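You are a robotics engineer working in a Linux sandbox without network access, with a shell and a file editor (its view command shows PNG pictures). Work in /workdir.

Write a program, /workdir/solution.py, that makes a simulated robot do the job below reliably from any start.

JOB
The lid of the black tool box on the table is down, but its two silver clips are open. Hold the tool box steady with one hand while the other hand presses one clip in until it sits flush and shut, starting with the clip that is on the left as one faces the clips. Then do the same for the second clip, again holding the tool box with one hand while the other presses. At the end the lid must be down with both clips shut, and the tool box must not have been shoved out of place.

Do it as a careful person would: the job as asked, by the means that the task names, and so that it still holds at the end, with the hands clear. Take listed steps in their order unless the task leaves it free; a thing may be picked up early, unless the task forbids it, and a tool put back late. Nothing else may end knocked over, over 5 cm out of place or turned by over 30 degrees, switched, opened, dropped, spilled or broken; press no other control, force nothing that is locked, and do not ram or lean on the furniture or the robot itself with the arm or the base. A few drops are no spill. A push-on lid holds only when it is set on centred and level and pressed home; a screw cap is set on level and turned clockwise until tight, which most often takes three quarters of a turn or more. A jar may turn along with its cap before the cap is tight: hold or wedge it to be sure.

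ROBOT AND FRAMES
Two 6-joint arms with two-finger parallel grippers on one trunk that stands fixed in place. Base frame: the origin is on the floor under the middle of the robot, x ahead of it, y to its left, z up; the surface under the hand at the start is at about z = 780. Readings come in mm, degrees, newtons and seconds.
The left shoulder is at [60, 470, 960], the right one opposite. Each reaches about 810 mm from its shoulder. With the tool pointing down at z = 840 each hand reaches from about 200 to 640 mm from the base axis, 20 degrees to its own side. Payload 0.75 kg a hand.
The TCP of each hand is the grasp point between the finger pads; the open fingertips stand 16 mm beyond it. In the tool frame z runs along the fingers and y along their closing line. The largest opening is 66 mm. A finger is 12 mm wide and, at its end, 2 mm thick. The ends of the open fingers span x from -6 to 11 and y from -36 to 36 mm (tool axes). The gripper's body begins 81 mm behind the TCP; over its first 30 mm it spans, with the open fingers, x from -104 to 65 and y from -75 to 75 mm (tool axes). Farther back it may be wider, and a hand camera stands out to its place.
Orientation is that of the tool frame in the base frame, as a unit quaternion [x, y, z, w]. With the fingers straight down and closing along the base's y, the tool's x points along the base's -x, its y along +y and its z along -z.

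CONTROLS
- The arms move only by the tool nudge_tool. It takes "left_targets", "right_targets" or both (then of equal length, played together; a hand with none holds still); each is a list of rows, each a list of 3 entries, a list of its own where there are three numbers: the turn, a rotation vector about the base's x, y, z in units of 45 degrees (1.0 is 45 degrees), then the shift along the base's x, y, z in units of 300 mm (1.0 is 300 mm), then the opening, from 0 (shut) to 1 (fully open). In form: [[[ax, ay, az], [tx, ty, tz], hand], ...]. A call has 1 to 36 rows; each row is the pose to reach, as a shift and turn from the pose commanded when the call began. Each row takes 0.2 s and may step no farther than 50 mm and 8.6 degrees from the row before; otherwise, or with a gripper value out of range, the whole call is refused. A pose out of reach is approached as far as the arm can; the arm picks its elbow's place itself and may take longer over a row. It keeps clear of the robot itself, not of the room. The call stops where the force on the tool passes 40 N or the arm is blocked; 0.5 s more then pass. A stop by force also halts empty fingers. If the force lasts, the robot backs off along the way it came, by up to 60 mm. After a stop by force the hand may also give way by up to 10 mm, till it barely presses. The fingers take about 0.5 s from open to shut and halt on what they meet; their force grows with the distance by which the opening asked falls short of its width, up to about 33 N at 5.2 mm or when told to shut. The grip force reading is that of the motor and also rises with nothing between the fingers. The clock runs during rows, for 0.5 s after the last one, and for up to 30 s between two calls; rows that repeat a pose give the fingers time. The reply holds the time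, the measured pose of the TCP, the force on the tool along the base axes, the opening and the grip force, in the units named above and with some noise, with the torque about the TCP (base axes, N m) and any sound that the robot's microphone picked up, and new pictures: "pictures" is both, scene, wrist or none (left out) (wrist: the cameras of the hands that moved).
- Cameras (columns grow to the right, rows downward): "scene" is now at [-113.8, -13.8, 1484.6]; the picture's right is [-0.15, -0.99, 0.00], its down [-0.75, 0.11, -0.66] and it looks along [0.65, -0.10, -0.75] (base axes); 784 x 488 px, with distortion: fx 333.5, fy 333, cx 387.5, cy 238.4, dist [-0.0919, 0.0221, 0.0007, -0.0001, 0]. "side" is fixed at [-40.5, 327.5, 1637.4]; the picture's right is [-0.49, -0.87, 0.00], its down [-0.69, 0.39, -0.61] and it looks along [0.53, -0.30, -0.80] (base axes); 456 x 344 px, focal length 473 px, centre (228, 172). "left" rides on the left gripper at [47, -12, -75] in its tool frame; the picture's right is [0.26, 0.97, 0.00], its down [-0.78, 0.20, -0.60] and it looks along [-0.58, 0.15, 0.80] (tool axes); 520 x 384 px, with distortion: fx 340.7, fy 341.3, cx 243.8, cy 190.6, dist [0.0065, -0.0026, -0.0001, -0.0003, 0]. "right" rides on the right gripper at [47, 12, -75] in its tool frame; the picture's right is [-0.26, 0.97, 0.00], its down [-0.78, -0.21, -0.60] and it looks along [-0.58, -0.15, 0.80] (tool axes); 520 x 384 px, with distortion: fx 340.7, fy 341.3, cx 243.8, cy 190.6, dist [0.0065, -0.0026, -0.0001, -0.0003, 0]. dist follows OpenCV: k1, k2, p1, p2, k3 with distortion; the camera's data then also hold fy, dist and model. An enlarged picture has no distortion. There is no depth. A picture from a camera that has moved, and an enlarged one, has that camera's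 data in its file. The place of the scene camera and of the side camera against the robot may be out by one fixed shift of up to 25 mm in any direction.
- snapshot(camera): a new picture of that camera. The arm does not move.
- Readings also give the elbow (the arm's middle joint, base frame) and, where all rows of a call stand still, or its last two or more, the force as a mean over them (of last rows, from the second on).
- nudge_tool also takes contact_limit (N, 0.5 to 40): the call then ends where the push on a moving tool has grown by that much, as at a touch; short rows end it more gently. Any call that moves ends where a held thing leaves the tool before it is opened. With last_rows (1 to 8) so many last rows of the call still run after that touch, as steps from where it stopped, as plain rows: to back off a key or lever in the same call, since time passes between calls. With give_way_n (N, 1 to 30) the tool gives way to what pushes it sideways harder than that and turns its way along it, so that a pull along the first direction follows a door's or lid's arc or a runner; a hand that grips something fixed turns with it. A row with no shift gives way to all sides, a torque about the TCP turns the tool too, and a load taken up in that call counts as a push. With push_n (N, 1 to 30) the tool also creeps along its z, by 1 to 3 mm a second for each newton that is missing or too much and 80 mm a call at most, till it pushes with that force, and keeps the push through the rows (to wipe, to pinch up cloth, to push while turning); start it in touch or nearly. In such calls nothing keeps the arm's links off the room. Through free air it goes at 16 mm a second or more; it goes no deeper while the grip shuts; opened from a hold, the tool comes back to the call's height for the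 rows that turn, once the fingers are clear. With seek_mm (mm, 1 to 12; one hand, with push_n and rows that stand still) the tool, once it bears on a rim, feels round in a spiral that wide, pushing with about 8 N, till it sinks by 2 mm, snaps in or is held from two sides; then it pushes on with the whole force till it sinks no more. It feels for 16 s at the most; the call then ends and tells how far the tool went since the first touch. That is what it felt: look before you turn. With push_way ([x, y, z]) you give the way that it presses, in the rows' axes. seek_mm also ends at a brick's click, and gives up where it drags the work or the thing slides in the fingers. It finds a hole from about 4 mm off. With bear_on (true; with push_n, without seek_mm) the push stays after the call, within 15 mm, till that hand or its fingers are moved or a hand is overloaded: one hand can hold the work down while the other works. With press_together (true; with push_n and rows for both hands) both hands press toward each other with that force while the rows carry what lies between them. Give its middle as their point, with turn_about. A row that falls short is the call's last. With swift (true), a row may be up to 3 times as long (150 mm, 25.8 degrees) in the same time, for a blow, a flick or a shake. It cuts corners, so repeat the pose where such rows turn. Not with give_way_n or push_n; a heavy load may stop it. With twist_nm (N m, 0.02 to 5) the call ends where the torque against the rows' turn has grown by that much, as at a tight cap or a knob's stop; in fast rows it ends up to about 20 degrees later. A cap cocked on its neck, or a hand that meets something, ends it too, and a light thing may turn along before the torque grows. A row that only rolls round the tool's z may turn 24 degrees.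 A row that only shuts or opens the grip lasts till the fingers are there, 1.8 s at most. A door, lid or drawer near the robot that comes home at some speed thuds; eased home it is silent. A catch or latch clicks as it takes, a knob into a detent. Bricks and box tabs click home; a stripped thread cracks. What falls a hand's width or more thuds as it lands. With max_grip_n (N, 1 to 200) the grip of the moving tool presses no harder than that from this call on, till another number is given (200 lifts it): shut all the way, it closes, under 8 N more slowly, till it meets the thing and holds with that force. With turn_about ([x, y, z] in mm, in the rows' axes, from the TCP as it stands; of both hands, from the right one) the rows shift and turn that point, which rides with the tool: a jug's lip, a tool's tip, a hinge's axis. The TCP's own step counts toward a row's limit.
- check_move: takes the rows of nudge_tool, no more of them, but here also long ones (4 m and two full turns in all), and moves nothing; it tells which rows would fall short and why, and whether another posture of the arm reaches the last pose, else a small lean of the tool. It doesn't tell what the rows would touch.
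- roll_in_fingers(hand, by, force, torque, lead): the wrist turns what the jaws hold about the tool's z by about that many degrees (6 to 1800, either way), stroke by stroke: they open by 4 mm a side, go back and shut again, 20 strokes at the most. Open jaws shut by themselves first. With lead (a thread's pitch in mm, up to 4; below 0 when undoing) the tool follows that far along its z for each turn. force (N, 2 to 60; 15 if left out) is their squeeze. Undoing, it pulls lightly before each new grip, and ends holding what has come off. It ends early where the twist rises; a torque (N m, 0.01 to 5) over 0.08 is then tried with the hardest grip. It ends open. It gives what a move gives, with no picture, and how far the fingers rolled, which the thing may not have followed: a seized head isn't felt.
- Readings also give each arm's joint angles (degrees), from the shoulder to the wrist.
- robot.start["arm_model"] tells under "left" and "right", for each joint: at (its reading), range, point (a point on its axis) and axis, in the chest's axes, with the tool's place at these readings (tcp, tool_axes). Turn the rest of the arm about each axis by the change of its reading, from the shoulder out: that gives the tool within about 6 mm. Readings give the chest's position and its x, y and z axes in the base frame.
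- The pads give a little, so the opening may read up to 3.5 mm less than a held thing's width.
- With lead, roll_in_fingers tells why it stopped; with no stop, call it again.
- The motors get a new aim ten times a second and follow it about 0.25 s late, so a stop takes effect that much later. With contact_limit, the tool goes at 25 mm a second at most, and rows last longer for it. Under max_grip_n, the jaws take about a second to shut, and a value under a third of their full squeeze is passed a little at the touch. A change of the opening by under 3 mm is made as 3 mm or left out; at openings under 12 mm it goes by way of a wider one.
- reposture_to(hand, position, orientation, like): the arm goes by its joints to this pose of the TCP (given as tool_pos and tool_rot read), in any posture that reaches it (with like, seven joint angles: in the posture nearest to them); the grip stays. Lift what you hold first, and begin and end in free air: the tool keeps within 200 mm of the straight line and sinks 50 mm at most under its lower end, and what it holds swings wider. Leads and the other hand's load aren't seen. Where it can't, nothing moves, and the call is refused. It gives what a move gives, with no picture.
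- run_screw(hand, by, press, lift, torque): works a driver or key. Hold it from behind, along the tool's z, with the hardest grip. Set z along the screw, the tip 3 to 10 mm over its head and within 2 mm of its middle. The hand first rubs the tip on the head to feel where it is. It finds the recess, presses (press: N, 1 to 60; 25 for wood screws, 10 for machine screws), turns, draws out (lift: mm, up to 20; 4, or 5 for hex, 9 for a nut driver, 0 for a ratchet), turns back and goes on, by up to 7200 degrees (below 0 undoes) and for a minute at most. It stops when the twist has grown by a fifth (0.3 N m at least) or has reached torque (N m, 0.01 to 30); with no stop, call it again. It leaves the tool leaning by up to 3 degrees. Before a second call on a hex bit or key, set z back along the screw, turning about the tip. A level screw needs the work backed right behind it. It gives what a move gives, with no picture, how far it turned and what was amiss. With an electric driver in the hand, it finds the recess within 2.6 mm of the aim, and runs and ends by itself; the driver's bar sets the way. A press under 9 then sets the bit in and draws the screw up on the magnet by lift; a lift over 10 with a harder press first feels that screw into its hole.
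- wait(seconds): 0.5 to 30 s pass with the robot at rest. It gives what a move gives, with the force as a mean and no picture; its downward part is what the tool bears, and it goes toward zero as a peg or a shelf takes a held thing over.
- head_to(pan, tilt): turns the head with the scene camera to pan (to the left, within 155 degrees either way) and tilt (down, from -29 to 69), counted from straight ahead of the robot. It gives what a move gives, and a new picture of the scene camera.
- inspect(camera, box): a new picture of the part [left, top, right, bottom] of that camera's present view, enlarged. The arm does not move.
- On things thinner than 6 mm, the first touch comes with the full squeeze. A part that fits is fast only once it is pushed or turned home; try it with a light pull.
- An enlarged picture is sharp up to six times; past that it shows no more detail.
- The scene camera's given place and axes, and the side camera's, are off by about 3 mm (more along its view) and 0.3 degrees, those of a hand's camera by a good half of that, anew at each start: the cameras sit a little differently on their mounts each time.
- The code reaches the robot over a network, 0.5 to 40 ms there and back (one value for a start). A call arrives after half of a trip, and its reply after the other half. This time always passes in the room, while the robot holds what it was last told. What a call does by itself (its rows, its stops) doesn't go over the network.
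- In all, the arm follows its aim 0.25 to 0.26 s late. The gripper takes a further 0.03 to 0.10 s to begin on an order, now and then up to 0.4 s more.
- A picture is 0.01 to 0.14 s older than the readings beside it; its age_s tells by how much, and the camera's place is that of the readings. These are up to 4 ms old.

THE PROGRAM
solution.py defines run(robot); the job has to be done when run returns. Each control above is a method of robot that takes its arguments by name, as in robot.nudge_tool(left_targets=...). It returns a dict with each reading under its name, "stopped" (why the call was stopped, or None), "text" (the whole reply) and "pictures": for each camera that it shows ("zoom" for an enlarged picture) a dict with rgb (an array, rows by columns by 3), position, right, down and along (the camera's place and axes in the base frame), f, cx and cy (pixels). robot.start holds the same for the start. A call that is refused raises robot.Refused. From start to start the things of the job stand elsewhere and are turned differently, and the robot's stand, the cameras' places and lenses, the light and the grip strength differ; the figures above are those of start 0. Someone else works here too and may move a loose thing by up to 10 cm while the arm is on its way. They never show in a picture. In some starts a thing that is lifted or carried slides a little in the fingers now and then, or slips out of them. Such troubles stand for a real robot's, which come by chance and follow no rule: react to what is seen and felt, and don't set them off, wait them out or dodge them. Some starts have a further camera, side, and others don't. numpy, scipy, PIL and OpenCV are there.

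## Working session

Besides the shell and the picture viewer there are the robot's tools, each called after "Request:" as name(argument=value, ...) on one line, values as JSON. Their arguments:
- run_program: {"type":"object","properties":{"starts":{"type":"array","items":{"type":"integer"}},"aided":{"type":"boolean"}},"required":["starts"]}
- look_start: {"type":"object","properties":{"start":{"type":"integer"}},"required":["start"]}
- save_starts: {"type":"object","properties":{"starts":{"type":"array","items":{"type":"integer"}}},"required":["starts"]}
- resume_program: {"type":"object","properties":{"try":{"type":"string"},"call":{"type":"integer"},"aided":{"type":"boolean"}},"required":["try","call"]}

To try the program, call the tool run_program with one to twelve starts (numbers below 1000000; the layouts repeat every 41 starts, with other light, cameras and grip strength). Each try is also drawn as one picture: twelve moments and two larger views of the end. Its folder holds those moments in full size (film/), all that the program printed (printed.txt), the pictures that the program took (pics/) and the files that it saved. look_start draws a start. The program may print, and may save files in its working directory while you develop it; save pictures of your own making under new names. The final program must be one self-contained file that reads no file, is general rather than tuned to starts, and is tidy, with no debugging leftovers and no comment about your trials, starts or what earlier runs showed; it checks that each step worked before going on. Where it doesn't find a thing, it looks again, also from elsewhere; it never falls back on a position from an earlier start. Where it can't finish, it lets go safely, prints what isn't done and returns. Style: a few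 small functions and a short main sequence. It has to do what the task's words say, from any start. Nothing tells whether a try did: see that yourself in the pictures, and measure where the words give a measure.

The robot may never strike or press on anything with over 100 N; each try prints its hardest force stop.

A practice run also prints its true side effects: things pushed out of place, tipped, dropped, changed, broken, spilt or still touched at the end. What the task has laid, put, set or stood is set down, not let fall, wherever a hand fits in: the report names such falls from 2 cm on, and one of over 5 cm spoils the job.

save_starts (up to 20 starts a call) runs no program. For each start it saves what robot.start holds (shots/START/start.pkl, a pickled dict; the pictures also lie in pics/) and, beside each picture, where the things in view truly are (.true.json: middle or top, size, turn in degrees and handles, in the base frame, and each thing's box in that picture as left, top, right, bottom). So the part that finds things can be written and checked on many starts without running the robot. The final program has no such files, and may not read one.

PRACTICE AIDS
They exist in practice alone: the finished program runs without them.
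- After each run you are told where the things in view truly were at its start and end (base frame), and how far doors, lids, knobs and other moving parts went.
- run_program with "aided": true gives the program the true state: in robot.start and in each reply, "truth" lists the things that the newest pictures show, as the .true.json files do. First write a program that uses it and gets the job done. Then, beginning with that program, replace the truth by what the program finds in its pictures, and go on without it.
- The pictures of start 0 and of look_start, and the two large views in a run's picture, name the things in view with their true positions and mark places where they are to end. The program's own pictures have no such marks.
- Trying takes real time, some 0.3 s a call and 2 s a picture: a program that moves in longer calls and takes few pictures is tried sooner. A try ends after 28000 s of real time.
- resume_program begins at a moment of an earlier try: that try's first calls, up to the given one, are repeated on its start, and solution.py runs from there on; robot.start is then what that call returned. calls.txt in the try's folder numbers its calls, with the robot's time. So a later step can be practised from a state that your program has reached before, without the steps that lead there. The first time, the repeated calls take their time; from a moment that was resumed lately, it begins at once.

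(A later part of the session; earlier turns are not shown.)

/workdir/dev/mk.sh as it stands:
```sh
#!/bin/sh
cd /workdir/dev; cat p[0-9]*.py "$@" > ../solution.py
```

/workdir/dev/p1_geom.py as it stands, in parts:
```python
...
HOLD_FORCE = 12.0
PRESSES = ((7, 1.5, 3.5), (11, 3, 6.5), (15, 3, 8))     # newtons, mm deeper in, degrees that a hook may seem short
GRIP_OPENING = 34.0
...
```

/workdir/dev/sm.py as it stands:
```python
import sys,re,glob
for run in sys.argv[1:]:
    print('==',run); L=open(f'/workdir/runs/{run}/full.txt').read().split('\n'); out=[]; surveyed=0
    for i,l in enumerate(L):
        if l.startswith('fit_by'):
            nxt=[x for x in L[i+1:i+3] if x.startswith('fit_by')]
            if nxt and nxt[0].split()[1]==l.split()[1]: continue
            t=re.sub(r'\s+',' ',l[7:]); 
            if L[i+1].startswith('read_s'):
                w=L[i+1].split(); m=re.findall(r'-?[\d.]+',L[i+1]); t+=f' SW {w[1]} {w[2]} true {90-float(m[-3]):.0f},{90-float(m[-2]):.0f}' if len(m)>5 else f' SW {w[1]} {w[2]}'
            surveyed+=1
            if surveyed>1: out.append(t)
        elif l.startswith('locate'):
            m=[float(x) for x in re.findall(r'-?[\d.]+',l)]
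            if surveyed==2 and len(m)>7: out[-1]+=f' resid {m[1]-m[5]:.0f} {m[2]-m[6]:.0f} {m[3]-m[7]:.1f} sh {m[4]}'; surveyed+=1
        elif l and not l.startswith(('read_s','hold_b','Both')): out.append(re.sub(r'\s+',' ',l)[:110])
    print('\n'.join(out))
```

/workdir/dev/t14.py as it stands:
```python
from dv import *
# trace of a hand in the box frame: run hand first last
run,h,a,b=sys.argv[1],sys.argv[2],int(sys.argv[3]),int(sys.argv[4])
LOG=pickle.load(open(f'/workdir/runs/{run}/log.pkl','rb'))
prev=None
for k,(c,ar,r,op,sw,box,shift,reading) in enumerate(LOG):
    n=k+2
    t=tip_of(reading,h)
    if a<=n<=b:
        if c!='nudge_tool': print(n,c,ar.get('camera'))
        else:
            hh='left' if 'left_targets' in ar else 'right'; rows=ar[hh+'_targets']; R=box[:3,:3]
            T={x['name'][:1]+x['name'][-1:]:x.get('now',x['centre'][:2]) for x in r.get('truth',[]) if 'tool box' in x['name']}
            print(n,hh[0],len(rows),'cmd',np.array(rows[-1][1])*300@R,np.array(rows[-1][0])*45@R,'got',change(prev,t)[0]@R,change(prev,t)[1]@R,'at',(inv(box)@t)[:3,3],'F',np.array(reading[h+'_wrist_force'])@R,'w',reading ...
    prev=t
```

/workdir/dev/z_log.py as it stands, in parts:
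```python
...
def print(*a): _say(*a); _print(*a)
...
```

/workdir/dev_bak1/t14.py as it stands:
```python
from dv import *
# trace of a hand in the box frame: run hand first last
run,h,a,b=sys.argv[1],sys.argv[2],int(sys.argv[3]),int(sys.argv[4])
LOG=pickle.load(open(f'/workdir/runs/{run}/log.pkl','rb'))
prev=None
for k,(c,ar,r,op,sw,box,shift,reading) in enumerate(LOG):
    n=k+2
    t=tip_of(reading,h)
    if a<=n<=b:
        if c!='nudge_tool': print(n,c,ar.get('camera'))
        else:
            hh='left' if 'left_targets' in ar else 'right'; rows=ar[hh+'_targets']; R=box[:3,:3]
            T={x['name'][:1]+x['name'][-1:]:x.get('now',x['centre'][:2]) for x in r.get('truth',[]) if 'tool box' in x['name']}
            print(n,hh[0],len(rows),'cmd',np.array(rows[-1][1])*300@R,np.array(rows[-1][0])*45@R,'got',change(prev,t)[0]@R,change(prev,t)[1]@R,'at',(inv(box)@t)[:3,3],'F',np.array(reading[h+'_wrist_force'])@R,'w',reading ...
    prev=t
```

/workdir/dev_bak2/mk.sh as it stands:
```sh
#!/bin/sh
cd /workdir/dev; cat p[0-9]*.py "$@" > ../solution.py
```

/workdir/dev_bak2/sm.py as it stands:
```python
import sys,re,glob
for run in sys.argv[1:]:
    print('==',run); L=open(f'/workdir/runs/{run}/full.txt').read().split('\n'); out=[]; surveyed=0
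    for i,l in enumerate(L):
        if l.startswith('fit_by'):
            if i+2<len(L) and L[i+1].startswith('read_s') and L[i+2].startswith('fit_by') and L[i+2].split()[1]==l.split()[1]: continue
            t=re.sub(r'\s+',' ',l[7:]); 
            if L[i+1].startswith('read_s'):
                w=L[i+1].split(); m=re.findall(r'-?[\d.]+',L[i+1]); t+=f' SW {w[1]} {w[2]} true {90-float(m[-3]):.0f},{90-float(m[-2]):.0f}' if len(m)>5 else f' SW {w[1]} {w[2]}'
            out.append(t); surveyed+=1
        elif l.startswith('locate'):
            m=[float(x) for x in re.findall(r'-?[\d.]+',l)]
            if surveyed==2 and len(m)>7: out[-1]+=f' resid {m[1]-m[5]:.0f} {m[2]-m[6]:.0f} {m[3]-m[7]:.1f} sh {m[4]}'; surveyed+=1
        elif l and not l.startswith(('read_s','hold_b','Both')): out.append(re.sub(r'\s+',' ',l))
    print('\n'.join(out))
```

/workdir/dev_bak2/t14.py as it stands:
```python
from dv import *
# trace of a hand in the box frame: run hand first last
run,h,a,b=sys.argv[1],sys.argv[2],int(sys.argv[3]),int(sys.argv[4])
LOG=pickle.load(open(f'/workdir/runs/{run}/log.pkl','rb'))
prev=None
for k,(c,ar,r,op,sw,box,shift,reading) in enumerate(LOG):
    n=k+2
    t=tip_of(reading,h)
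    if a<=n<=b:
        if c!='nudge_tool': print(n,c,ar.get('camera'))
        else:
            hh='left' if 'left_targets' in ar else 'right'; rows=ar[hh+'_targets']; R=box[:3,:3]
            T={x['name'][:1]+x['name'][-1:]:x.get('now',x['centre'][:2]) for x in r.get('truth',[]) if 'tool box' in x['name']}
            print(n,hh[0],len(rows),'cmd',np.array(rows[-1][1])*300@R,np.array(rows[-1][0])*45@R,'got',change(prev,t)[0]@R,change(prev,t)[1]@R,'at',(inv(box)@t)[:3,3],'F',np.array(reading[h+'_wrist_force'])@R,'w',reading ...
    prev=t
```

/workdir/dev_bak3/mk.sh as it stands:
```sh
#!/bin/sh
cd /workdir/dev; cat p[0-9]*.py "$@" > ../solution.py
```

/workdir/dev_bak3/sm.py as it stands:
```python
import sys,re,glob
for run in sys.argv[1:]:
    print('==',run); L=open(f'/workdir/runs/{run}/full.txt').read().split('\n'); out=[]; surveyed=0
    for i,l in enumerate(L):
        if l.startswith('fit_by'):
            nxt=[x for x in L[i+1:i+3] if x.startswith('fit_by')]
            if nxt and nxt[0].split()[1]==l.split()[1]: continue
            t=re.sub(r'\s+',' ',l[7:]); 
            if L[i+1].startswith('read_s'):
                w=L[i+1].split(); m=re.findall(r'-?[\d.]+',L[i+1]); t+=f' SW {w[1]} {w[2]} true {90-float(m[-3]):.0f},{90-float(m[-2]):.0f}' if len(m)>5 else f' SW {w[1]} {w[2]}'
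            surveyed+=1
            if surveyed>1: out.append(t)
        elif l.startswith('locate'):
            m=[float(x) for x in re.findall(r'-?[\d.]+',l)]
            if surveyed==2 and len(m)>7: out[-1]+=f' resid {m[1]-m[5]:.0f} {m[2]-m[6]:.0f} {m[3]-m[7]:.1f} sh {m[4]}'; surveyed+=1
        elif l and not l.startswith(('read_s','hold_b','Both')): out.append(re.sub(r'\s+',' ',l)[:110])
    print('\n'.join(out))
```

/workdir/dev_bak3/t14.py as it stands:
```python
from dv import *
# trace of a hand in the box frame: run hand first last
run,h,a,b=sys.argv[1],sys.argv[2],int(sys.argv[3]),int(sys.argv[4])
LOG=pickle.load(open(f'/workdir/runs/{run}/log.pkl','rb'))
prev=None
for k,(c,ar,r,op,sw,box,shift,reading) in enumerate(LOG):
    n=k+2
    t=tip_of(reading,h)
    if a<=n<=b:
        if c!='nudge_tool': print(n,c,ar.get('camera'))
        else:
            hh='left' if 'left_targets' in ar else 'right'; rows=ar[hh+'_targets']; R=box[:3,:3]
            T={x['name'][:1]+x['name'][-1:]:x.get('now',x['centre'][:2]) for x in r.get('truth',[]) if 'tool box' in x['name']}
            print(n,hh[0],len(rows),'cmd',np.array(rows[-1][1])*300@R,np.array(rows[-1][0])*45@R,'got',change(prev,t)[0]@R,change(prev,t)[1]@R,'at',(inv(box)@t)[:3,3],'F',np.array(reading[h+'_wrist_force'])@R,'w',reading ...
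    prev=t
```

Request:
run_program(starts=[165,166,168,169,171,172,174,175,177,178,191,194], aided=true)

```text
start 165: the program ran to its end; ended at 227 s after 113 calls; force stops 0; side effects: none; picture: runs/029_start165/film.png
truly, at the start (base frame, mm): tool box middle [525.0, 36.0, 842.0], turned -55.0 degrees; left tool box hook middle [355.0, 78.0, 870.0], turned to 90.0 degrees (shut 0.0, open 90.0); right tool box hook middle [506.0, -138.0, 870.0], turned to 90.0 degrees (shut 0.0, open 90.0); tool box lid middle [521.0, 33.0, 946.0], turned to -0.0 degrees (shut 0.0, open 105.0)
truly, at the end (base frame, mm): tool box middle [528.0, 35.0, 842.0], turned -56.0 degrees; left tool box hook middle [366.0, 68.0, 900.0], turned to 0.4 degrees (shut 0.0, open 90.0); right tool box hook middle [500.0, -127.0, 900.0], turned to 0.1 degrees (shut 0.0, open 90.0)
truly, parts that move: left tool box hook turns from 0 (shut) to 90 (open) degrees: 90 at the start, -0 to 90 on the way, 0.4 at the end; right tool box hook turns from 0 (shut) to 90 (open) degrees: 90 at the start, -0 to 90 on the way, 0.1 at the end; tool box lid turns from 0 (shut) to 105 (open) degrees: -0 at the start, -0 to -0 on the way, -0 at the end
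Both clips are shut and the box is in its place.

start 166: the program ran to its end; ended at 228 s after 108 calls; force stops 0; side effects: none; picture: runs/029_start166/film.png
truly, at the start (base frame, mm): tool box middle [437.0, -31.0, 842.0], turned 177.0 degrees; left tool box hook middle [574.0, 77.0, 870.0], turned to 90.0 degrees (shut 0.0, open 90.0); right tool box hook middle [310.0, 89.0, 870.0], turned to 90.0 degrees (shut 0.0, open 90.0); tool box lid middle [437.0, -26.0, 946.0], turned to -0.0 degrees (shut 0.0, open 105.0)
truly, at the end (base frame, mm): tool box middle [436.0, -28.0, 842.0], turned 178.0 degrees; left tool box hook middle [559.0, 82.0, 900.0], turned to 0.4 degrees (shut 0.0, open 90.0); right tool box hook middle [322.0, 91.0, 900.0], turned to 0.1 degrees (shut 0.0, open 90.0)
truly, parts that move: left tool box hook turns from 0 (shut) to 90 (open) degrees: 90 at the start, -0 to 90 on the way, 0.4 at the end; right tool box hook turns from 0 (shut) to 90 (open) degrees: 90 at the start, -0 to 90 on the way, 0.1 at the end; tool box lid turns from 0 (shut) to 105 (open) degrees: -0 at the start, -0 to -0 on the way, -0 at the end
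Both clips are shut and the box is in its place.

start 168: the program ran to its end; ended at 265 s after 116 calls; force stops 0; side effects: none; picture: runs/029_start168/film.png
truly, at the start (base frame, mm): tool box middle [536.0, 84.0, 842.0], turned -115.0 degrees; left tool box hook middle [488.0, 252.0, 870.0], turned to 90.0 degrees (shut 0.0, open 90.0); right tool box hook middle [376.0, 13.0, 870.0], turned to 90.0 degrees (shut 0.0, open 90.0); tool box lid middle [531.0, 86.0, 946.0], turned to -0.0 degrees (shut 0.0, open 105.0)
truly, at the end (base frame, mm): tool box middle [537.0, 85.0, 842.0], turned -115.0 degrees; left tool box hook middle [483.0, 241.0, 900.0], turned to 0.5 degrees (shut 0.0, open 90.0); right tool box hook middle [383.0, 26.0, 900.0], turned to 0.1 degrees (shut 0.0, open 90.0)
truly, parts that move: left tool box hook turns from 0 (shut) to 90 (open) degrees: 90 at the start, -0 to 90 on the way, 0.5 at the end; right tool box hook turns from 0 (shut) to 90 (open) degrees: 90 at the start, -0 to 90 on the way, 0.1 at the end; tool box lid turns from 0 (shut) to 105 (open) degrees: -0 at the start, -0 to -0 on the way, -0 at the end
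Both clips are shut and the box is in its place.

start 169: the program ran to its end; ended at 231 s after 110 calls; force stops 0; side effects: none; picture: runs/029_start169/film.png
truly, at the start (base frame, mm): tool box middle [461.0, -73.0, 842.0], turned -176.0 degrees; left tool box hook middle [585.0, 51.0, 870.0], turned to 90.0 degrees (shut 0.0, open 90.0); right tool box hook middle [322.0, 34.0, 870.0], turned to 90.0 degrees (shut 0.0, open 90.0); tool box lid middle [461.0, -67.0, 946.0], turned to -0.0 degrees (shut 0.0, open 105.0)
truly, at the end (base frame, mm): tool box middle [462.0, -72.0, 842.0], turned -176.0 degrees; left tool box hook middle [573.0, 51.0, 900.0], turned to 0.4 degrees (shut 0.0, open 90.0); right tool box hook middle [337.0, 36.0, 900.0], turned to 0.1 degrees (shut 0.0, open 90.0)
truly, parts that move: left tool box hook turns from 0 (shut) to 90 (open) degrees: 90 at the start, -0 to 90 on the way, 0.4 at the end; right tool box hook turns from 0 (shut) to 90 (open) degrees: 90 at the start, -0 to 90 on the way, 0.1 at the end; tool box lid turns from 0 (shut) to 105 (open) degrees: -0 at the start, -0 to -0 on the way, -0 at the end
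Both clips are shut and the box is in its place.

start 171: the program ran to its end; ended at 263 s after 130 calls; force stops 0; side effects: none; picture: runs/029_start171/film.png
truly, at the start (base frame, mm): tool box middle [490.0, -76.0, 842.0], turned -14.0 degrees; left tool box hook middle [334.0, -155.0, 870.0], turned to 90.0 degrees (shut 0.0, open 90.0); right tool box hook middle [589.0, -220.0, 870.0], turned to 90.0 degrees (shut 0.0, open 90.0); tool box lid middle [489.0, -81.0, 946.0], turned to -0.0 degrees (shut 0.0, open 105.0)
truly, at the end (base frame, mm): tool box middle [492.0, -77.0, 842.0], turned -14.0 degrees; left tool box hook middle [350.0, -160.0, 900.0], turned to 0.4 degrees (shut 0.0, open 90.0); right tool box hook middle [580.0, -217.0, 900.0], turned to 0.1 degrees (shut 0.0, open 90.0)
truly, parts that move: left tool box hook turns from 0 (shut) to 90 (open) degrees: 90 at the start, -0 to 90 on the way, 0.4 at the end; right tool box hook turns from 0 (shut) to 90 (open) degrees: 90 at the start, -0 to 90 on the way, 0.1 at the end; tool box lid turns from 0 (shut) to 105 (open) degrees: -0 at the start, -0 to -0 on the way, -0 at the end
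Both clips are shut and the box is in its place.

start 172: the program ran to its end; ended at 475 s after 285 calls; force stops 0; side effects: none; picture: runs/029_start172/film.png
truly, at the start (base frame, mm): tool box middle [408.0, 153.0, 842.0], turned 72.0 degrees; left tool box hook middle [477.0, -8.0, 870.0], turned to 90.0 degrees (shut 0.0, open 90.0); right tool box hook middle [558.0, 243.0, 870.0], turned to 90.0 degrees (shut 0.0, open 90.0); tool box lid middle [413.0, 151.0, 946.0], turned to -0.0 degrees (shut 0.0, open 105.0)
truly, at the end (base frame, mm): tool box middle [408.0, 153.0, 842.0], turned 72.0 degrees; left tool box hook middle [482.0, 5.0, 900.0], turned to 0.9 degrees (shut 0.0, open 90.0); right tool box hook middle [554.0, 231.0, 900.0], turned to 0.3 degrees (shut 0.0, open 90.0); swing handle middle [596.0, -560.0, 1167.0], turned to 38.0 degrees (shut 0.0, open 50.0); tool box lid middle [413.0, 151.0, 946.0], turned to -0.0 degrees (shut 0.0, open 105.0)
truly, parts that move: left tool box hook turns from 0 (shut) to 90 (open) degrees: 90 at the start, -0 to 90 on the way, 0.9 at the end; right tool box hook turns from 0 (shut) to 90 (open) degrees: 90 at the start, -0 to 90 on the way, 0.3 at the end; tool box lid turns from 0 (shut) to 105 (open) degrees: -0 at the start, -0 to -0 on the way, -0 at the end; swing handle turns from 0 (shut) to 50 (open) degrees: 38 at the start, 38 to 38 on the way, 38 at the end
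Both clips are shut and the box is in its place.

start 174: the program ran to its end; ended at 416 s after 249 calls; force stops 1, the hardest at 40 N; side effects: none; picture: runs/029_start174/film.png
truly, at the start (base frame, mm): tool box middle [447.0, 287.0, 842.0], turned 25.0 degrees; left tool box hook middle [377.0, 127.0, 870.0], turned to 90.0 degrees (shut 0.0, open 90.0); right tool box hook middle [615.0, 240.0, 870.0], turned to 90.0 degrees (shut 0.0, open 90.0); tool box lid middle [449.0, 282.0, 946.0], turned to -0.0 degrees (shut 0.0, open 105.0)
truly, at the end (base frame, mm): tool box middle [452.0, 285.0, 842.0], turned 24.0 degrees; left tool box hook middle [390.0, 131.0, 900.0], turned to 0.9 degrees (shut 0.0, open 90.0); right tool box hook middle [606.0, 227.0, 900.0], turned to 0.2 degrees (shut 0.0, open 90.0); tool box lid middle [454.0, 280.0, 946.0], turned to -0.0 degrees (shut 0.0, open 105.0); swing handle middle [646.0, -510.0, 1167.0], turned to 38.0 degrees (shut 0.0, open 50.0)
truly, parts that move: left tool box hook turns from 0 (shut) to 90 (open) degrees: 90 at the start, 0 to 90 on the way, 0.9 at the end; right tool box hook turns from 0 (shut) to 90 (open) degrees: 90 at the start, -0 to 90 on the way, 0.2 at the end; tool box lid turns from 0 (shut) to 105 (open) degrees: -0 at the start, -0 to -0 on the way, -0 at the end; swing handle turns from 0 (shut) to 50 (open) degrees: 38 at the start, 38 to 38 on the way, 38 at the end
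  STOP 47 stopped in row 10 (right hand): the force on the tool passed its limit at 40 N (the readings are from after the stop); t
Both clips are shut and the box is in its place.

start 175: the program ran to its end; ended at 383 s after 206 calls; force stops 0; side effects: none; picture: runs/029_start175/film.png
truly, at the start (base frame, mm): tool box middle [389.0, 10.0, 842.0], turned 69.0 degrees; left tool box hook middle [450.0, -154.0, 870.0], turned to 90.0 degrees (shut 0.0, open 90.0); right tool box hook middle [543.0, 94.0, 870.0], turned to 90.0 degrees (shut 0.0, open 90.0); tool box lid middle [394.0, 8.0, 946.0], turned to -0.0 degrees (shut 0.0, open 105.0)
truly, at the end (base frame, mm): tool box middle [385.0, 11.0, 842.0], turned 69.0 degrees; left tool box hook middle [449.0, -141.0, 900.0], turned to 0.7 degrees (shut 0.0, open 90.0); right tool box hook middle [536.0, 80.0, 900.0], turned to 0.2 degrees (shut 0.0, open 90.0)
truly, parts that move: left tool box hook turns from 0 (shut) to 90 (open) degrees: 90 at the start, -0 to 90 on the way, 0.7 at the end; right tool box hook turns from 0 (shut) to 90 (open) degrees: 90 at the start, -0 to 90 on the way, 0.2 at the end; tool box lid turns from 0 (shut) to 105 (open) degrees: -0 at the start, -0 to -0 on the way, -0 at the end
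Both clips are shut and the box is in its place.

start 177: the program ran to its end; ended at 223 s after 110 calls; force stops 0; side effects: none; picture: runs/029_start177/film.png
truly, at the start (base frame, mm): tool box middle [498.0, -89.0, 842.0], turned -158.0 degrees; left tool box hook middle [578.0, 67.0, 870.0], turned to 90.0 degrees (shut 0.0, open 90.0); right tool box hook middle [333.0, -31.0, 870.0], turned to 90.0 degrees (shut 0.0, open 90.0); tool box lid middle [496.0, -84.0, 946.0], turned to -0.0 degrees (shut 0.0, open 105.0)
truly, at the end (base frame, mm): tool box middle [499.0, -89.0, 842.0], turned -158.0 degrees; left tool box hook middle [566.0, 62.0, 900.0], turned to 0.4 degrees (shut 0.0, open 90.0); right tool box hook middle [346.0, -26.0, 900.0], turned to 0.1 degrees (shut 0.0, open 90.0)
truly, parts that move: left tool box hook turns from 0 (shut) to 90 (open) degrees: 90 at the start, -0 to 90 on the way, 0.4 at the end; right tool box hook turns from 0 (shut) to 90 (open) degrees: 90 at the start, -0 to 90 on the way, 0.1 at the end; tool box lid turns from 0 (shut) to 105 (open) degrees: -0 at the start, -0 to -0 on the way, -0 at the end
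Both clips are shut and the box is in its place.

start 178: the program ran to its end; ended at 453 s after 269 calls; force stops 0; side effects: none; picture: runs/029_start178/film.png
truly, at the start (base frame, mm): tool box middle [461.0, 31.0, 842.0], turned 71.0 degrees; left tool box hook middle [526.0, -131.0, 870.0], turned to 90.0 degrees (shut 0.0, open 90.0); right tool box hook middle [613.0, 118.0, 870.0], turned to 90.0 degrees (shut 0.0, open 90.0); tool box lid middle [466.0, 29.0, 946.0], turned to -0.0 degrees (shut 0.0, open 105.0)
truly, at the end (base frame, mm): tool box middle [460.0, 32.0, 842.0], turned 72.0 degrees; left tool box hook middle [533.0, -116.0, 900.0], turned to 0.7 degrees (shut 0.0, open 90.0); right tool box hook middle [606.0, 110.0, 900.0], turned to 0.3 degrees (shut 0.0, open 90.0)
truly, parts that move: left tool box hook turns from 0 (shut) to 90 (open) degrees: 90 at the start, -0 to 90 on the way, 0.7 at the end; right tool box hook turns from 0 (shut) to 90 (open) degrees: 90 at the start, -0 to 90 on the way, 0.3 at the end; tool box lid turns from 0 (shut) to 105 (open) degrees: -0 at the start, -0 to -0 on the way, -0 at the end
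Both clips are shut and the box is in its place.

start 191: the program ran to its end; ended at 375 s after 219 calls; force stops 0; side effects: none; picture: runs/029_start191/film.png
truly, at the start (base frame, mm): tool box middle [414.0, -5.0, 842.0], turned 71.0 degrees; left tool box hook middle [480.0, -167.0, 870.0], turned to 90.0 degrees (shut 0.0, open 90.0); right tool box hook middle [565.0, 83.0, 870.0], turned to 90.0 degrees (shut 0.0, open 90.0); tool box lid middle [419.0, -7.0, 946.0], turned to -0.0 degrees (shut 0.0, open 105.0)
truly, at the end (base frame, mm): tool box middle [412.0, 0.0, 842.0], turned 72.0 degrees; left tool box hook middle [484.0, -149.0, 900.0], turned to 0.7 degrees (shut 0.0, open 90.0); right tool box hook middle [559.0, 76.0, 900.0], turned to 0.3 degrees (shut 0.0, open 90.0)
truly, parts that move: left tool box hook turns from 0 (shut) to 90 (open) degrees: 90 at the start, -0 to 90 on the way, 0.7 at the end; right tool box hook turns from 0 (shut) to 90 (open) degrees: 90 at the start, -0 to 90 on the way, 0.3 at the end; tool box lid turns from 0 (shut) to 105 (open) degrees: -0 at the start, -0 to -0 on the way, -0 at the end; swing handle turns from 0 (shut) to 50 (open) degrees: 38 at the start, 38 to 38 on the way, 38 at the end
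Both clips are shut and the box is in its place.

start 194: the program ran to its end; ended at 358 s after 213 calls; force stops 0; side effects: none; picture: runs/029_start194/film.png
truly, at the start (base frame, mm): tool box middle [455.0, 50.0, 842.0], turned 144.0 degrees; left tool box hook middle [629.0, 65.0, 870.0], turned to 90.0 degrees (shut 0.0, open 90.0); right tool box hook middle [416.0, 221.0, 870.0], turned to 90.0 degrees (shut 0.0, open 90.0); tool box lid middle [458.0, 54.0, 946.0], turned to -0.0 degrees (shut 0.0, open 105.0)
truly, at the end (base frame, mm): tool box middle [456.0, 48.0, 842.0], turned 145.0 degrees; left tool box hook middle [619.0, 73.0, 900.0], turned to 0.5 degrees (shut 0.0, open 90.0); right tool box hook middle [426.0, 210.0, 900.0], turned to 0.2 degrees (shut 0.0, open 90.0)
truly, parts that move: left tool box hook turns from 0 (shut) to 90 (open) degrees: 90 at the start, -0 to 90 on the way, 0.5 at the end; right tool box hook turns from 0 (shut) to 90 (open) degrees: 90 at the start, -0 to 90 on the way, 0.2 at the end; tool box lid turns from 0 (shut) to 105 (open) degrees: -0 at the start, -0 to -0 on the way, -0 at the end
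Both clips are shut and the box is in its place.
```

```bash
cd /workdir/dev; python3 sm.py 029_start174 029_start171; python3 t14.py 029_start174 right 30 56
```

```text
== 029_start174
#28 right 0.52 [-7.3 6.7 -5.6] [-1.2 -2.9 2.1] SW 0.0 0.60 true 0,0
sweep #45 True [-0.4 0.8 7.5]
 STOP 47 stopped in row 10 (right hand): the force on the tool passed its limit at 40 N (the readings are from
#53 right 0.51 [-0.8 6.5 -3.7] [-0.9 -2.2 2.9] SW 90.0 0.58 true 90,0
press right c28 z[ 3.1 8.1 -5. ] x[-9.5 2.7 -1.5] r513
plan_s [446.4 219.6 -13.6] [ 0. -60. -39.]
#66 left 0.74 [-5. 0.7 3.8] [ 0.9 0.3 -2.2]
take_h left [ 5.9 0. -8.1] [-4.5 0.9 0.9] 9.9
#128 right 0.47 [-13. 10.8 -9.9] [-1.3 -1.3 3.2] SW 0.0 0.61 true 90,0
sweep #143 False [ 10.8 -0.5 -24.1]
#152 right 0.28 [-17. 15.5 -6.7] [-2.7 -1.6 -0.3] SW 66.0 0.49 true 90,68
press right c56 z[ 1.5 9.4 -3.1] x[-0.5 -3. -9.5] r527
sweep #162 False [ 7.6 0. -19.5]
#170 right 0.54 [-12.3 12.8 -7.4] [-1.7 -1.7 2.4] SW 76.5 0.63 true 89,75
press right c56 z[ 1.5 9.4 -3.1] x[-0.5 -3. -9.5] r527
sweep #180 True [ 1.1 -0.6 -0.9]
#190 right 0.50 [-14.5 13.7 -6.9] [-1.8 -2.3 1.3] SW 90.0 0.56 true 89,90
press right c56 z[ 1.5 9.4 -3.1] x[-0.5 -3. -9.5] r527
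#205 left 0.66 [-5.5 4.1 3.5] [ 1.4 -0.3 -2. ]
take_h left [ 6.8 1. -7.2] [-0.2 1. 3.2] 10.8
== 029_start171
#30 right 0.42 [3.8 9.3 5.1] [1.2 1.7 1.7] SW 0.0 0.67 true 0,0
sweep #50 True [ 2.2 -0. 0.6]
#58 right 0.52 [ 1.5 10.9 3. ] [1.1 0.4 1. ] SW 90.0 0.48 true 86,0
press right c52 z[-1. 8.6 -5. ] x[-8.9 1.4 4.3] r255
sweep #65 True [-1.8 0.3 -1.5]
#73 right 0.38 [6.2 8.4 5.6] [1.3 1.6 1.9] SW 90.0 0.52 true 90,0
press right c52 z[-1. 8.6 -5. ] x[-8.9 1.4 4.3] r255
#96 right 0.24 [-1.2 12.1 3.7] [0.5 1.9 0.6] SW 1.5 0.55 true 90,0
sweep #112 True [0.3 0.7 0.2]
#120 right 0.26 [-0.9 13.6 3.4] [0.8 1.9 0.3] SW 88.5 0.50 true 90,90
press right c46 z[ 0.5 9.5 -3.1] x[-0.2 -3.1 -9.5] r474
30 r 10 cmd [  30.6   24.3 -116. ] [-5.7  0.1  0.7] got [ 28.8  20.7 -99.1] [-5.2 -1.   1. ] at [-142.5 -140.3   48.9] F [-15.2  -7.1   6.7] w 0.0  [90.0, 90.0]
31 r 1 cmd [8.  2.1 5.1] [ 0.3 -0.9 -0.6] got [8.4 2.7 5. ] [ 0.4 -1.  -0.5] at [-134.1 -137.6   53.9] F [-17.2  -9.1   5.3] w 0.0  [90.0, 90.0]
32 r 1 cmd [-0.2  7.4 -7.7] [-0.1  0.2 -0.1] got [ 0.6  7.6 -8.3] [-0.1  0.1 -0.3] at [-133.5 -130.1   45.6] F [-13.8  -6.5   6.6] w 0.0  [90.0, 90.0]
33 r 1 cmd [-0.7 11.8  0.6] [-0.   0.1  0.2] got [-0.5 11.6  0.2] [ 0.   0.  -0.1] at [-134.  -118.5   45.8] F [-16.4  -9.    6.6] w 0.0  [90.0, 90.0]
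34 r 2 cmd [-0.2 13.2  0.4] [-0.1  0.1  0.3] got [-0.5 12.9 -1.2] [-0.1 -0.1  0.6] at [-134.5 -105.5   44.6] F [-16.5  -9.8   6.8] w 0.0  [90.0, 90.0]
35 r 2 cmd [ 0.4  0.4 29.1] [ 0.6 -1.1 -0.3] got [-0.2 -0.3  3. ] [-0.5  0.9 -0.6] at [-134.6 -105.8   47.6] F [ 17.1   6.9 -10.3] w 0.0  [90.0, 90.0]
36 r 1 cmd [0.3 0.4 7.4] [ 0.5 -0.8  0.3] got [0.3 0.9 4.8] [ 0.2 -0.8  0.3] at [-134.3 -104.9   52.4] F [ 10.8   5.7 -10. ] w 0.0  [90.0, 90.0]
37 r 1 cmd [ 1.7 -2.7  2.7] [ 0.3 -0.  -0.3] got [ 1.1 -0.6  4.5] [ 0.2 -0.2 -0. ] at [-133.2 -105.5   56.8] F [ 21.   10.  -10.7] w 0.0  [88.8, 90.0]
38 r 1 cmd [-10.1   2.9   7. ] [0.1 0.2 0.3] got [-5.8 -1.3  8.4] [ 0.6  0.2 -0.3] at [-139.  -106.7   65.2] F [21.9  7.8 -9.3] w 0.0  [80.5, 90.0]
39 r 1 cmd [-7.9  1.5  5.9] [-0.5 -0.1  0.2] got [-7.6  0.9  5.8] [-0.3 -0.1  0.3] at [-146.6 -105.8   71.1] F [22.5  8.2 -9. ] w 0.0  [71.1, 90.0]
40 r 1 cmd [-4.2  0.6  7.2] [-0.2  0.  -0.1] got [-3.2 -0.1  7.5] [-0.5  0.2 -0.3] at [-149.8 -106.    78.6] F [ 19.7   7.6 -10.3] w 0.0  [59.9, 90.0]
41 r 1 cmd [-2.3  0.6  7.7] [ 0.3 -0.2  0.2] got [-0.4  0.2  5.6] [ 0.1 -0.2 -0.1] at [-150.2 -105.7   84.2] F [ 20.7   6.8 -11. ] w 0.0  [51.0, 90.0]
42 r 2 cmd [ 2.1  2.  15.8] [ 0.6 -0.6  0.3] got [-1.6  1.7 12.2] [ 0.3 -0.2  0.4] at [-151.8 -104.    96.4] F [  0.7  -1.9 -10. ] w 0.0  [36.2, 90.0]
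43 r 1 cmd [ 5.1 -3.6  6.4] [-0.1  0.3 -0.3] got [1.8 0.7 6.4] [0.  0.2 0.4] at [-150.  -103.4  102.8] F [-0.5 -0.1 -8.9] w 0.0  [27.9, 90.0]
44 r 1 cmd [ 5.9 -1.8  7.5] [-0.1  0.1 -0.4] got [ 4.5 -0.3  8. ] [-0.2  0.2 -0.5] at [-145.4 -103.7  110.8] F [-0.1  1.2 -9.5] w 0.0  [18.2, 90.0]
45 r 2 cmd [  5.6  -2.7 -18. ] [-0.9  1.7  0.1] got [ 7.3 -0.8 13.2] [ 0.3 -0.7  0.3] at [-138.1 -104.5  124.1] F [-18.8  -7.4   2. ] w 0.0  [7.4, 90.0]
46 r 1 cmd [ 3.  -0.7 -7.4] [-0.3  0.5 -0.2] got [ 2.1 -0.7 -7. ] [-0.   0.4 -0.2] at [-136.  -105.2  117. ] F [-18.4  -8.5   3.9] w 0.0  [4.7, 90.0]
47 r 10 cmd [0. 0. 0.] [0. 0. 0.] got [ 7.5  3.6 -1.7] [-0.5  0.1  1.7] at [-128.5 -101.6  115.3] F [10.1  4.6 -0.7] w 0.0 P7 [0.0, 90.0]
48 r 2 cmd [-7.5 -9.7  9.1] [ 0.3 -0.6 -0.1] got [-9.3 -8.  -5.9] [-0.4  0.6  0.2] at [-137.8 -109.5  109.4] F [21.6 10.4 -7.1] w 0.0  [0.0, 90.0]
49 r 1 cmd [ 1.2 -0.1  5.8] [ 0.4 -0.6 -0.2] got [0.7 0.  5.3] [ 0.5 -0.4 -0.3] at [-137.2 -109.5  114.7] F [22.2 11.1 -6.4] w 0.0  [0.0, 90.0]
50 r 2 cmd [  0. -20.   0.] [ 0. -0. -0.] got [  2.  -20.5   0.4] [-0.  -0.2 -0.5] at [-135.2 -130.   115.1] F [21.6 10.3 -6.5] w 0.0  [0.0, 90.0]
51 r 5 cmd [-38.1 -31.6  24.7] [ 4.5  2.8 -1.5] got [-36.3 -30.9  30.9] [ 4.4  2.4 -1.7] at [-171.5 -160.9  146.1] F [18.2  8.4 -5.7] w 0.0  [0.0, 90.0]
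52 r 3 cmd [0. 0. 0.] [0. 0. 0.] got [-1.2 -0.4 -0.4] [ 0.2  0.4 -0. ] at [-172.8 -161.3  145.7] F [14.1  6.  -7.5] w 65.8  [0.0, 90.0]
53 snapshot right
54 r 24 cmd [-179.6 -173.3  366.7] [-13.9 -47.2   6. ] got [-165.7 -172.9  391.4] [-12.3 -48.7   7. ] at [-338.4 -334.2  537.1] F [12.   2.  10.5] w 65.8  [0.1, 90.0]
55 r 19 cmd [-125.9 -206.7 -136.8] [-36.6  66.3 -44.4] got [-142.4 -218.7 -139.1] [-37.2  64.6 -43.8] at [-480.8 -552.9  398. ] F [-0.1  0.4  4.3] w 65.8  [0.1, 90.0]
56 r 4 cmd [-16.6   3.  -17.4] [-2.  -1.6 -2. ] got [-13.1  -0.1 -20.7] [-1.5  0.1 -2.1] at [-494.  -553.   377.3] F [ 8.5 -4.  11. ] w 65.8  [0.1, 90.0]
```

```bash
cd /workdir/dev; python3 t14.py 029_start171 right 44 73; grep -n read_s ../runs/029_start171/full.txt | sed -n 5,16p; python3 - <<'E'
import pickle,glob
K=set()
for f in glob.glob('/workdir/runs/029_start17[14]/log.pkl'):
    for e in pickle.load(open(f,'rb')):
        K|=set(e[2].keys())
        for k in e[2]:
            if 'sound' in k or 'hear' in k: print(k,e[2][k])
print(K)
E
```

```text
44 r 1 cmd [-3.9  1.2 11.1] [ 0.5 -0.2  0.2] got [-2.1  0.2 10.4] [ 0.3 -0.3 -0.2] at [-149.2 -108.2   86.7] F [ 12.6   0.  -12.7] w 0.0  [69.6, 90.0]
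45 r 1 cmd [-3.4  1.   9.8] [0.2 0.1 0.4] got [-5.5  2.  11.5] [0.6 0.  0.6] at [-154.7 -106.3   98.2] F [ 11.2   4.1 -11. ] w 0.0  [56.5, 90.0]
46 r 2 cmd [6.3 1.6 9.4] [ 0.1 -0.5 -0.4] got [-1.4 -0.7  6.3] [-0.4  0.1  0.4] at [-156.  -107.   104.5] F [ -2.8  -1.8 -12.6] w 0.0  [50.1, 90.0]
47 r 1 cmd [ 3.5 -0.3  7. ] [ 0.  -0.  -0.5] got [ 2.8 -0.2  6.8] [-0.1 -0.2 -0.4] at [-153.3 -107.2  111.3] F [ -2.8  -2.1 -11.6] w 0.0  [39.5, 90.0]
48 r 1 cmd [ 4.2 -0.   7.1] [ 0.1  0.2 -0.2] got [2.8 0.  5. ] [-0.1  0.5  0.1] at [-150.5 -107.2  116.3] F [ -5.5  -4.8 -11.6] w 0.0  [30.3, 90.0]
49 r 1 cmd [ 1.3 -0.   2.1] [ 0.2 -0.3 -0.2] got [1.3 0.  2. ] [-0.1 -0.1  0. ] at [-149.1 -107.2  118.3] F [-3.9 -8.8 -8.3] w 0.0  [26.3, 90.0]
50 r 1 cmd [ 4.9 -0.1  6.3] [ 0.3 -0.2 -0.3] got [ 7.2 -0.1  6.9] [ 0.6 -0.7 -0.9] at [-142.  -107.3  125.2] F [ -4.6  -1.5 -11.9] w 0.0  [12.0, 90.0]
51 r 2 cmd [  1.7  -1.2 -14.1] [-1.7  2.1  0.6] got [ 0.5 -0.1  0.7] [-0.3  0.6  0.8] at [-141.4 -107.3  125.9] F [-14.9 -12.5   7.4] w 0.0  [10.6, 90.0]
52 r 10 cmd [0. 0. 0.] [0. 0. 0.] got [ 2.1 -0.1  1. ] [0.2 0.1 0.4] at [-139.3 -107.5  126.8] F [-15.6 -15.1   8.7] w 0.0 P7 [7.0, 90.0]
53 r 2 cmd [-10.4 -10.1   9.3] [ 0.9 -1.  -0. ] got [-3.1 -6.7  1. ] [ 0.1  0.1 -0.7] at [-142.4 -114.2  127.8] F [ 9.8  9.3 -7.9] w 0.0  [4.1, 90.0]
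54 r 1 cmd [-6.6 -0.4 -1. ] [-0.1 -0.1  1. ] got [-4.8 -1.5 -0.7] [-0.2 -0.   0.3] at [-147.2 -115.6  127.2] F [10.8  7.4 -9. ] w 0.0  [4.1, 90.0]
55 r 2 cmd [  1.7 -20.9  -0. ] [ 0.   0.  -0.3] got [  0.7 -19.3   0. ] [ 0.2  0.  -0. ] at [-146.4 -134.9  127.2] F [ 9.4  9.9 -8.7] w 0.0  [4.2, 90.0]
56 r 4 cmd [  4.3 -19.8  26.1] [2.  0.9 5.1] got [ -1.1 -23.6  23.1] [1.9 1.1 5.1] at [-147.6 -158.5  150.3] F [ -2.4   1.1 -10.7] w 0.0  [4.2, 90.0]
57 r 3 cmd [0. 0. 0.] [0. 0. 0.] got [-0.1 -0.1  0.4] [-0.   0.   0.2] at [-147.7 -158.6  150.7] F [ 0.2 -1.   0.2] w 65.7  [4.2, 90.0]
58 snapshot right
59 r 3 cmd [0. 0. 0.] [0. 0. 0.] got [0.1 0.1 0.1] [ 0.1  0.  -0. ] at [-147.6 -158.5  150.8] F [ 0.2 -0.5  1.9] w 0.0  [4.2, 90.0]
60 r 4 cmd [-14.5  20.5 -40.3] [-5.3  2.2 -4.5] got [ -8.4  21.7 -27.8] [-3.7  0.7 -4.5] at [-156.  -136.8  123.1] F [3.6 0.6 6.9] w 0.0  [4.2, 90.0]
61 r 2 cmd [ 5.6 13.1 -2.2] [ 0.8 -1.3 -0.4] got [ 1.8  9.9 -6.3] [-0.  -0.7 -0.8] at [-154.2 -126.9  116.7] F [ -6.7 -10.    4.6] w 0.0  [4.3, 90.0]
62 r 2 cmd [ 0.4 12.1  0.5] [0.4 0.1 0.4] got [ 1.  12.3  0. ] [ 0.2 -0.4  0.7] at [-153.2 -114.6  116.8] F [-8.  -9.9  4.6] w 0.0  [4.3, 90.0]
63 r 2 cmd [-0.7 12.9  0.5] [ 0.1  0.5 -0.2] got [ 0.  13.5  0.9] [0.5 0.6 0.2] at [-153.2 -101.1  117.7] F [ -7.1 -10.3   3.5] w 0.0  [4.3, 90.0]
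64 r 1 cmd [ 9.8 -1.5  2.1] [-0.4 -0.1 -0.7] got [ 6.5 -0.5  0.2] [-0.8  0.4 -0.8] at [-146.7 -101.6  117.9] F [-6.8 -6.  -1.4] w 0.0  [4.3, 90.0]
65 r 2 cmd [ 3.2  1.  16.1] [ 1.9 -2.   0.4] got [4.1 0.2 5.6] [ 0.5 -0.8  0.1] at [-142.6 -101.4  123.5] F [-1.9  0.6 -9.6] w 0.0  [2.6, 90.0]
66 r 2 cmd [  1.6  -1.6 -12.3] [-1.5  1.8  0.3] got [ 1.  -0.1 -0.4] [-0.1  0.   0.6] at [-141.7 -101.5  123.1] F [-12.3  -6.1   3.3] w 0.0  [-0.0, 90.0]
67 r 10 cmd [0. 0. 0.] [0. 0. 0.] got [ 1.6  0.  -0.2] [-0.   0.1  1.7] at [-140.1 -101.5  122.9] F [-24.3 -18.1   8.1] w 0.0 P11 [-0.0, 90.0]
68 r 2 cmd [-10.3 -10.    9.6] [ 0.9 -1.  -0. ] got [ 3.3 -8.3  2.6] [ 0.3  0.1 -1.9] at [-136.7 -109.8  125.5] F [10.4  9.  -7.7] w 0.0  [0.0, 90.0]
69 r 1 cmd [-12.8   1.3  -2.5] [-0.3 -0.1  2.2] got [-10.5   0.9  -1.3] [-0.3  0.1  1.5] at [-147.2 -108.9  124.2] F [11.1  9.4 -8.7] w 0.0  [0.0, 90.0]
70 r 2 cmd [  1.8 -20.9   0. ] [ 0.  -0.  -0.3] got [ -0.  -19.2  -0.2] [ 0.  -0.1  0.1] at [-147.2 -128.1  124. ] F [ 9.3 10.1 -8.7] w 0.0  [0.0, 90.0]
71 r 4 cmd [  0.3 -30.8  25.9] [3.3 0.  3.1] got [ -0.  -28.9  27.3] [ 3.7 -0.2  3.1] at [-147.2 -157.   151.3] F [10.   9.4 -7.7] w 0.0  [0.0, 90.0]
72 r 3 cmd [0. 0. 0.] [0. 0. 0.] got [-0.2 -0.1  0.4] [-0.   0.1 -0.1] at [-147.4 -157.2  151.7] F [-0.4 -1.2  1.1] w 66.0  [0.0, 90.0]
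73 snapshot right
19:read_s 1.5 0.71 [(490.0, -76.0, -14.0), 90.0, 90.0, -0.0]
22:read_s 85.5 0.51 [(490.0, -76.0, -14.0), 4.2, 90.0, -0.0]
25:read_s 85.5 0.51 [(490.0, -76.0, -14.0), 4.2, 90.0, -0.0]
27:read_s 82.5 0.51 [(490.0, -76.0, -14.0), 4.2, 90.0, -0.0]
30:read_s 90.0 0.48 [(490.0, -76.0, -14.0), 4.2, 90.0, -0.0]
31:read_s 85.5 0.54 [(490.0, -76.0, -14.0), 4.2, 90.0, -0.0]
35:read_s 90.0 0.50 [(492.0, -76.0, -14.0), 0.0, 90.0, -0.0]
38:read_s 90.0 0.50 [(492.0, -76.0, -14.0), 0.0, 90.0, -0.0]
40:read_s 90.0 0.52 [(492.0, -76.0, -14.0), 0.0, 90.0, -0.0]
41:read_s 90.0 0.52 [(492.0, -76.0, -14.0), 0.0, 90.0, -0.0]
42:read_s 90.0 0.52 [(492.0, -76.0, -14.0), 0.0, 90.0, -0.0]
51:read_s 0.0 0.66 [(492.0, -76.0, -14.0), 0.1, 90.0, -0.0]
{'left_tool_rot', 'stops so far', "right joints allow a turn about the tool's z of", 'right_grip_width', 'right_wrist_force', 'right_mean force', '1.61 times; it has an f, cx and cy of its own', 'chest axes', 'left_tool_pos', 'right_grip_force', 'left_grip_width', 'truth', "left joints allow a turn about the tool's z of", 'time_s', 'left_grip_force', 'text', 'head pan, tilt', 'stopped in row 10 (right hand)', '2.13 times; it has an f, cx and cy of its own', 'right_tool_pos', 'left_moment', 'left_still pressing with', 'stopped', 'right_elbow', 'left_joint angles', 'left_wrist_force', 'pictures', 'chest position', 'left_elbow', 'taken', 'left_mean force', 'right_tool_rot', 'right_moment', 'right_joint angles'}
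```

```bash
cd /workdir/dev; sed -i 's/^PRESSES = ((7, 1.5, 3.5), (11, 3, 6.5), (15, 3, 8))     #/PRESSES = ((7, 1.5, 2), (11, 3, 3.5), (15, 3, 6.5))     #/' p1_geom.py; grep -n PRESSES p1_geom.py; ./mk.sh; md5sum ../solution.py; tail -5 ../solution.py
```

```text
55:PRESSES = ((7, 1.5, 2), (11, 3, 3.5), (15, 3, 6.5))     # newtons, mm deeper in, degrees that a hook may seem short
574f1d05d19df46052660f2e781be4ee  ../solution.py
    steps += [(f"shutting the {name} clip", shut_clip, side) for name, side in SIDES.items()]
    left_over = [step[0] for step in dropwhile(lambda step: persist(rig, *step), steps)]
    if not persist(rig, "putting the box back", put_box_back):
        left_over.append("putting the box back")
    print("Not done: " + ", ".join(left_over) if left_over else "Both clips are shut and the box is in its place.")
```

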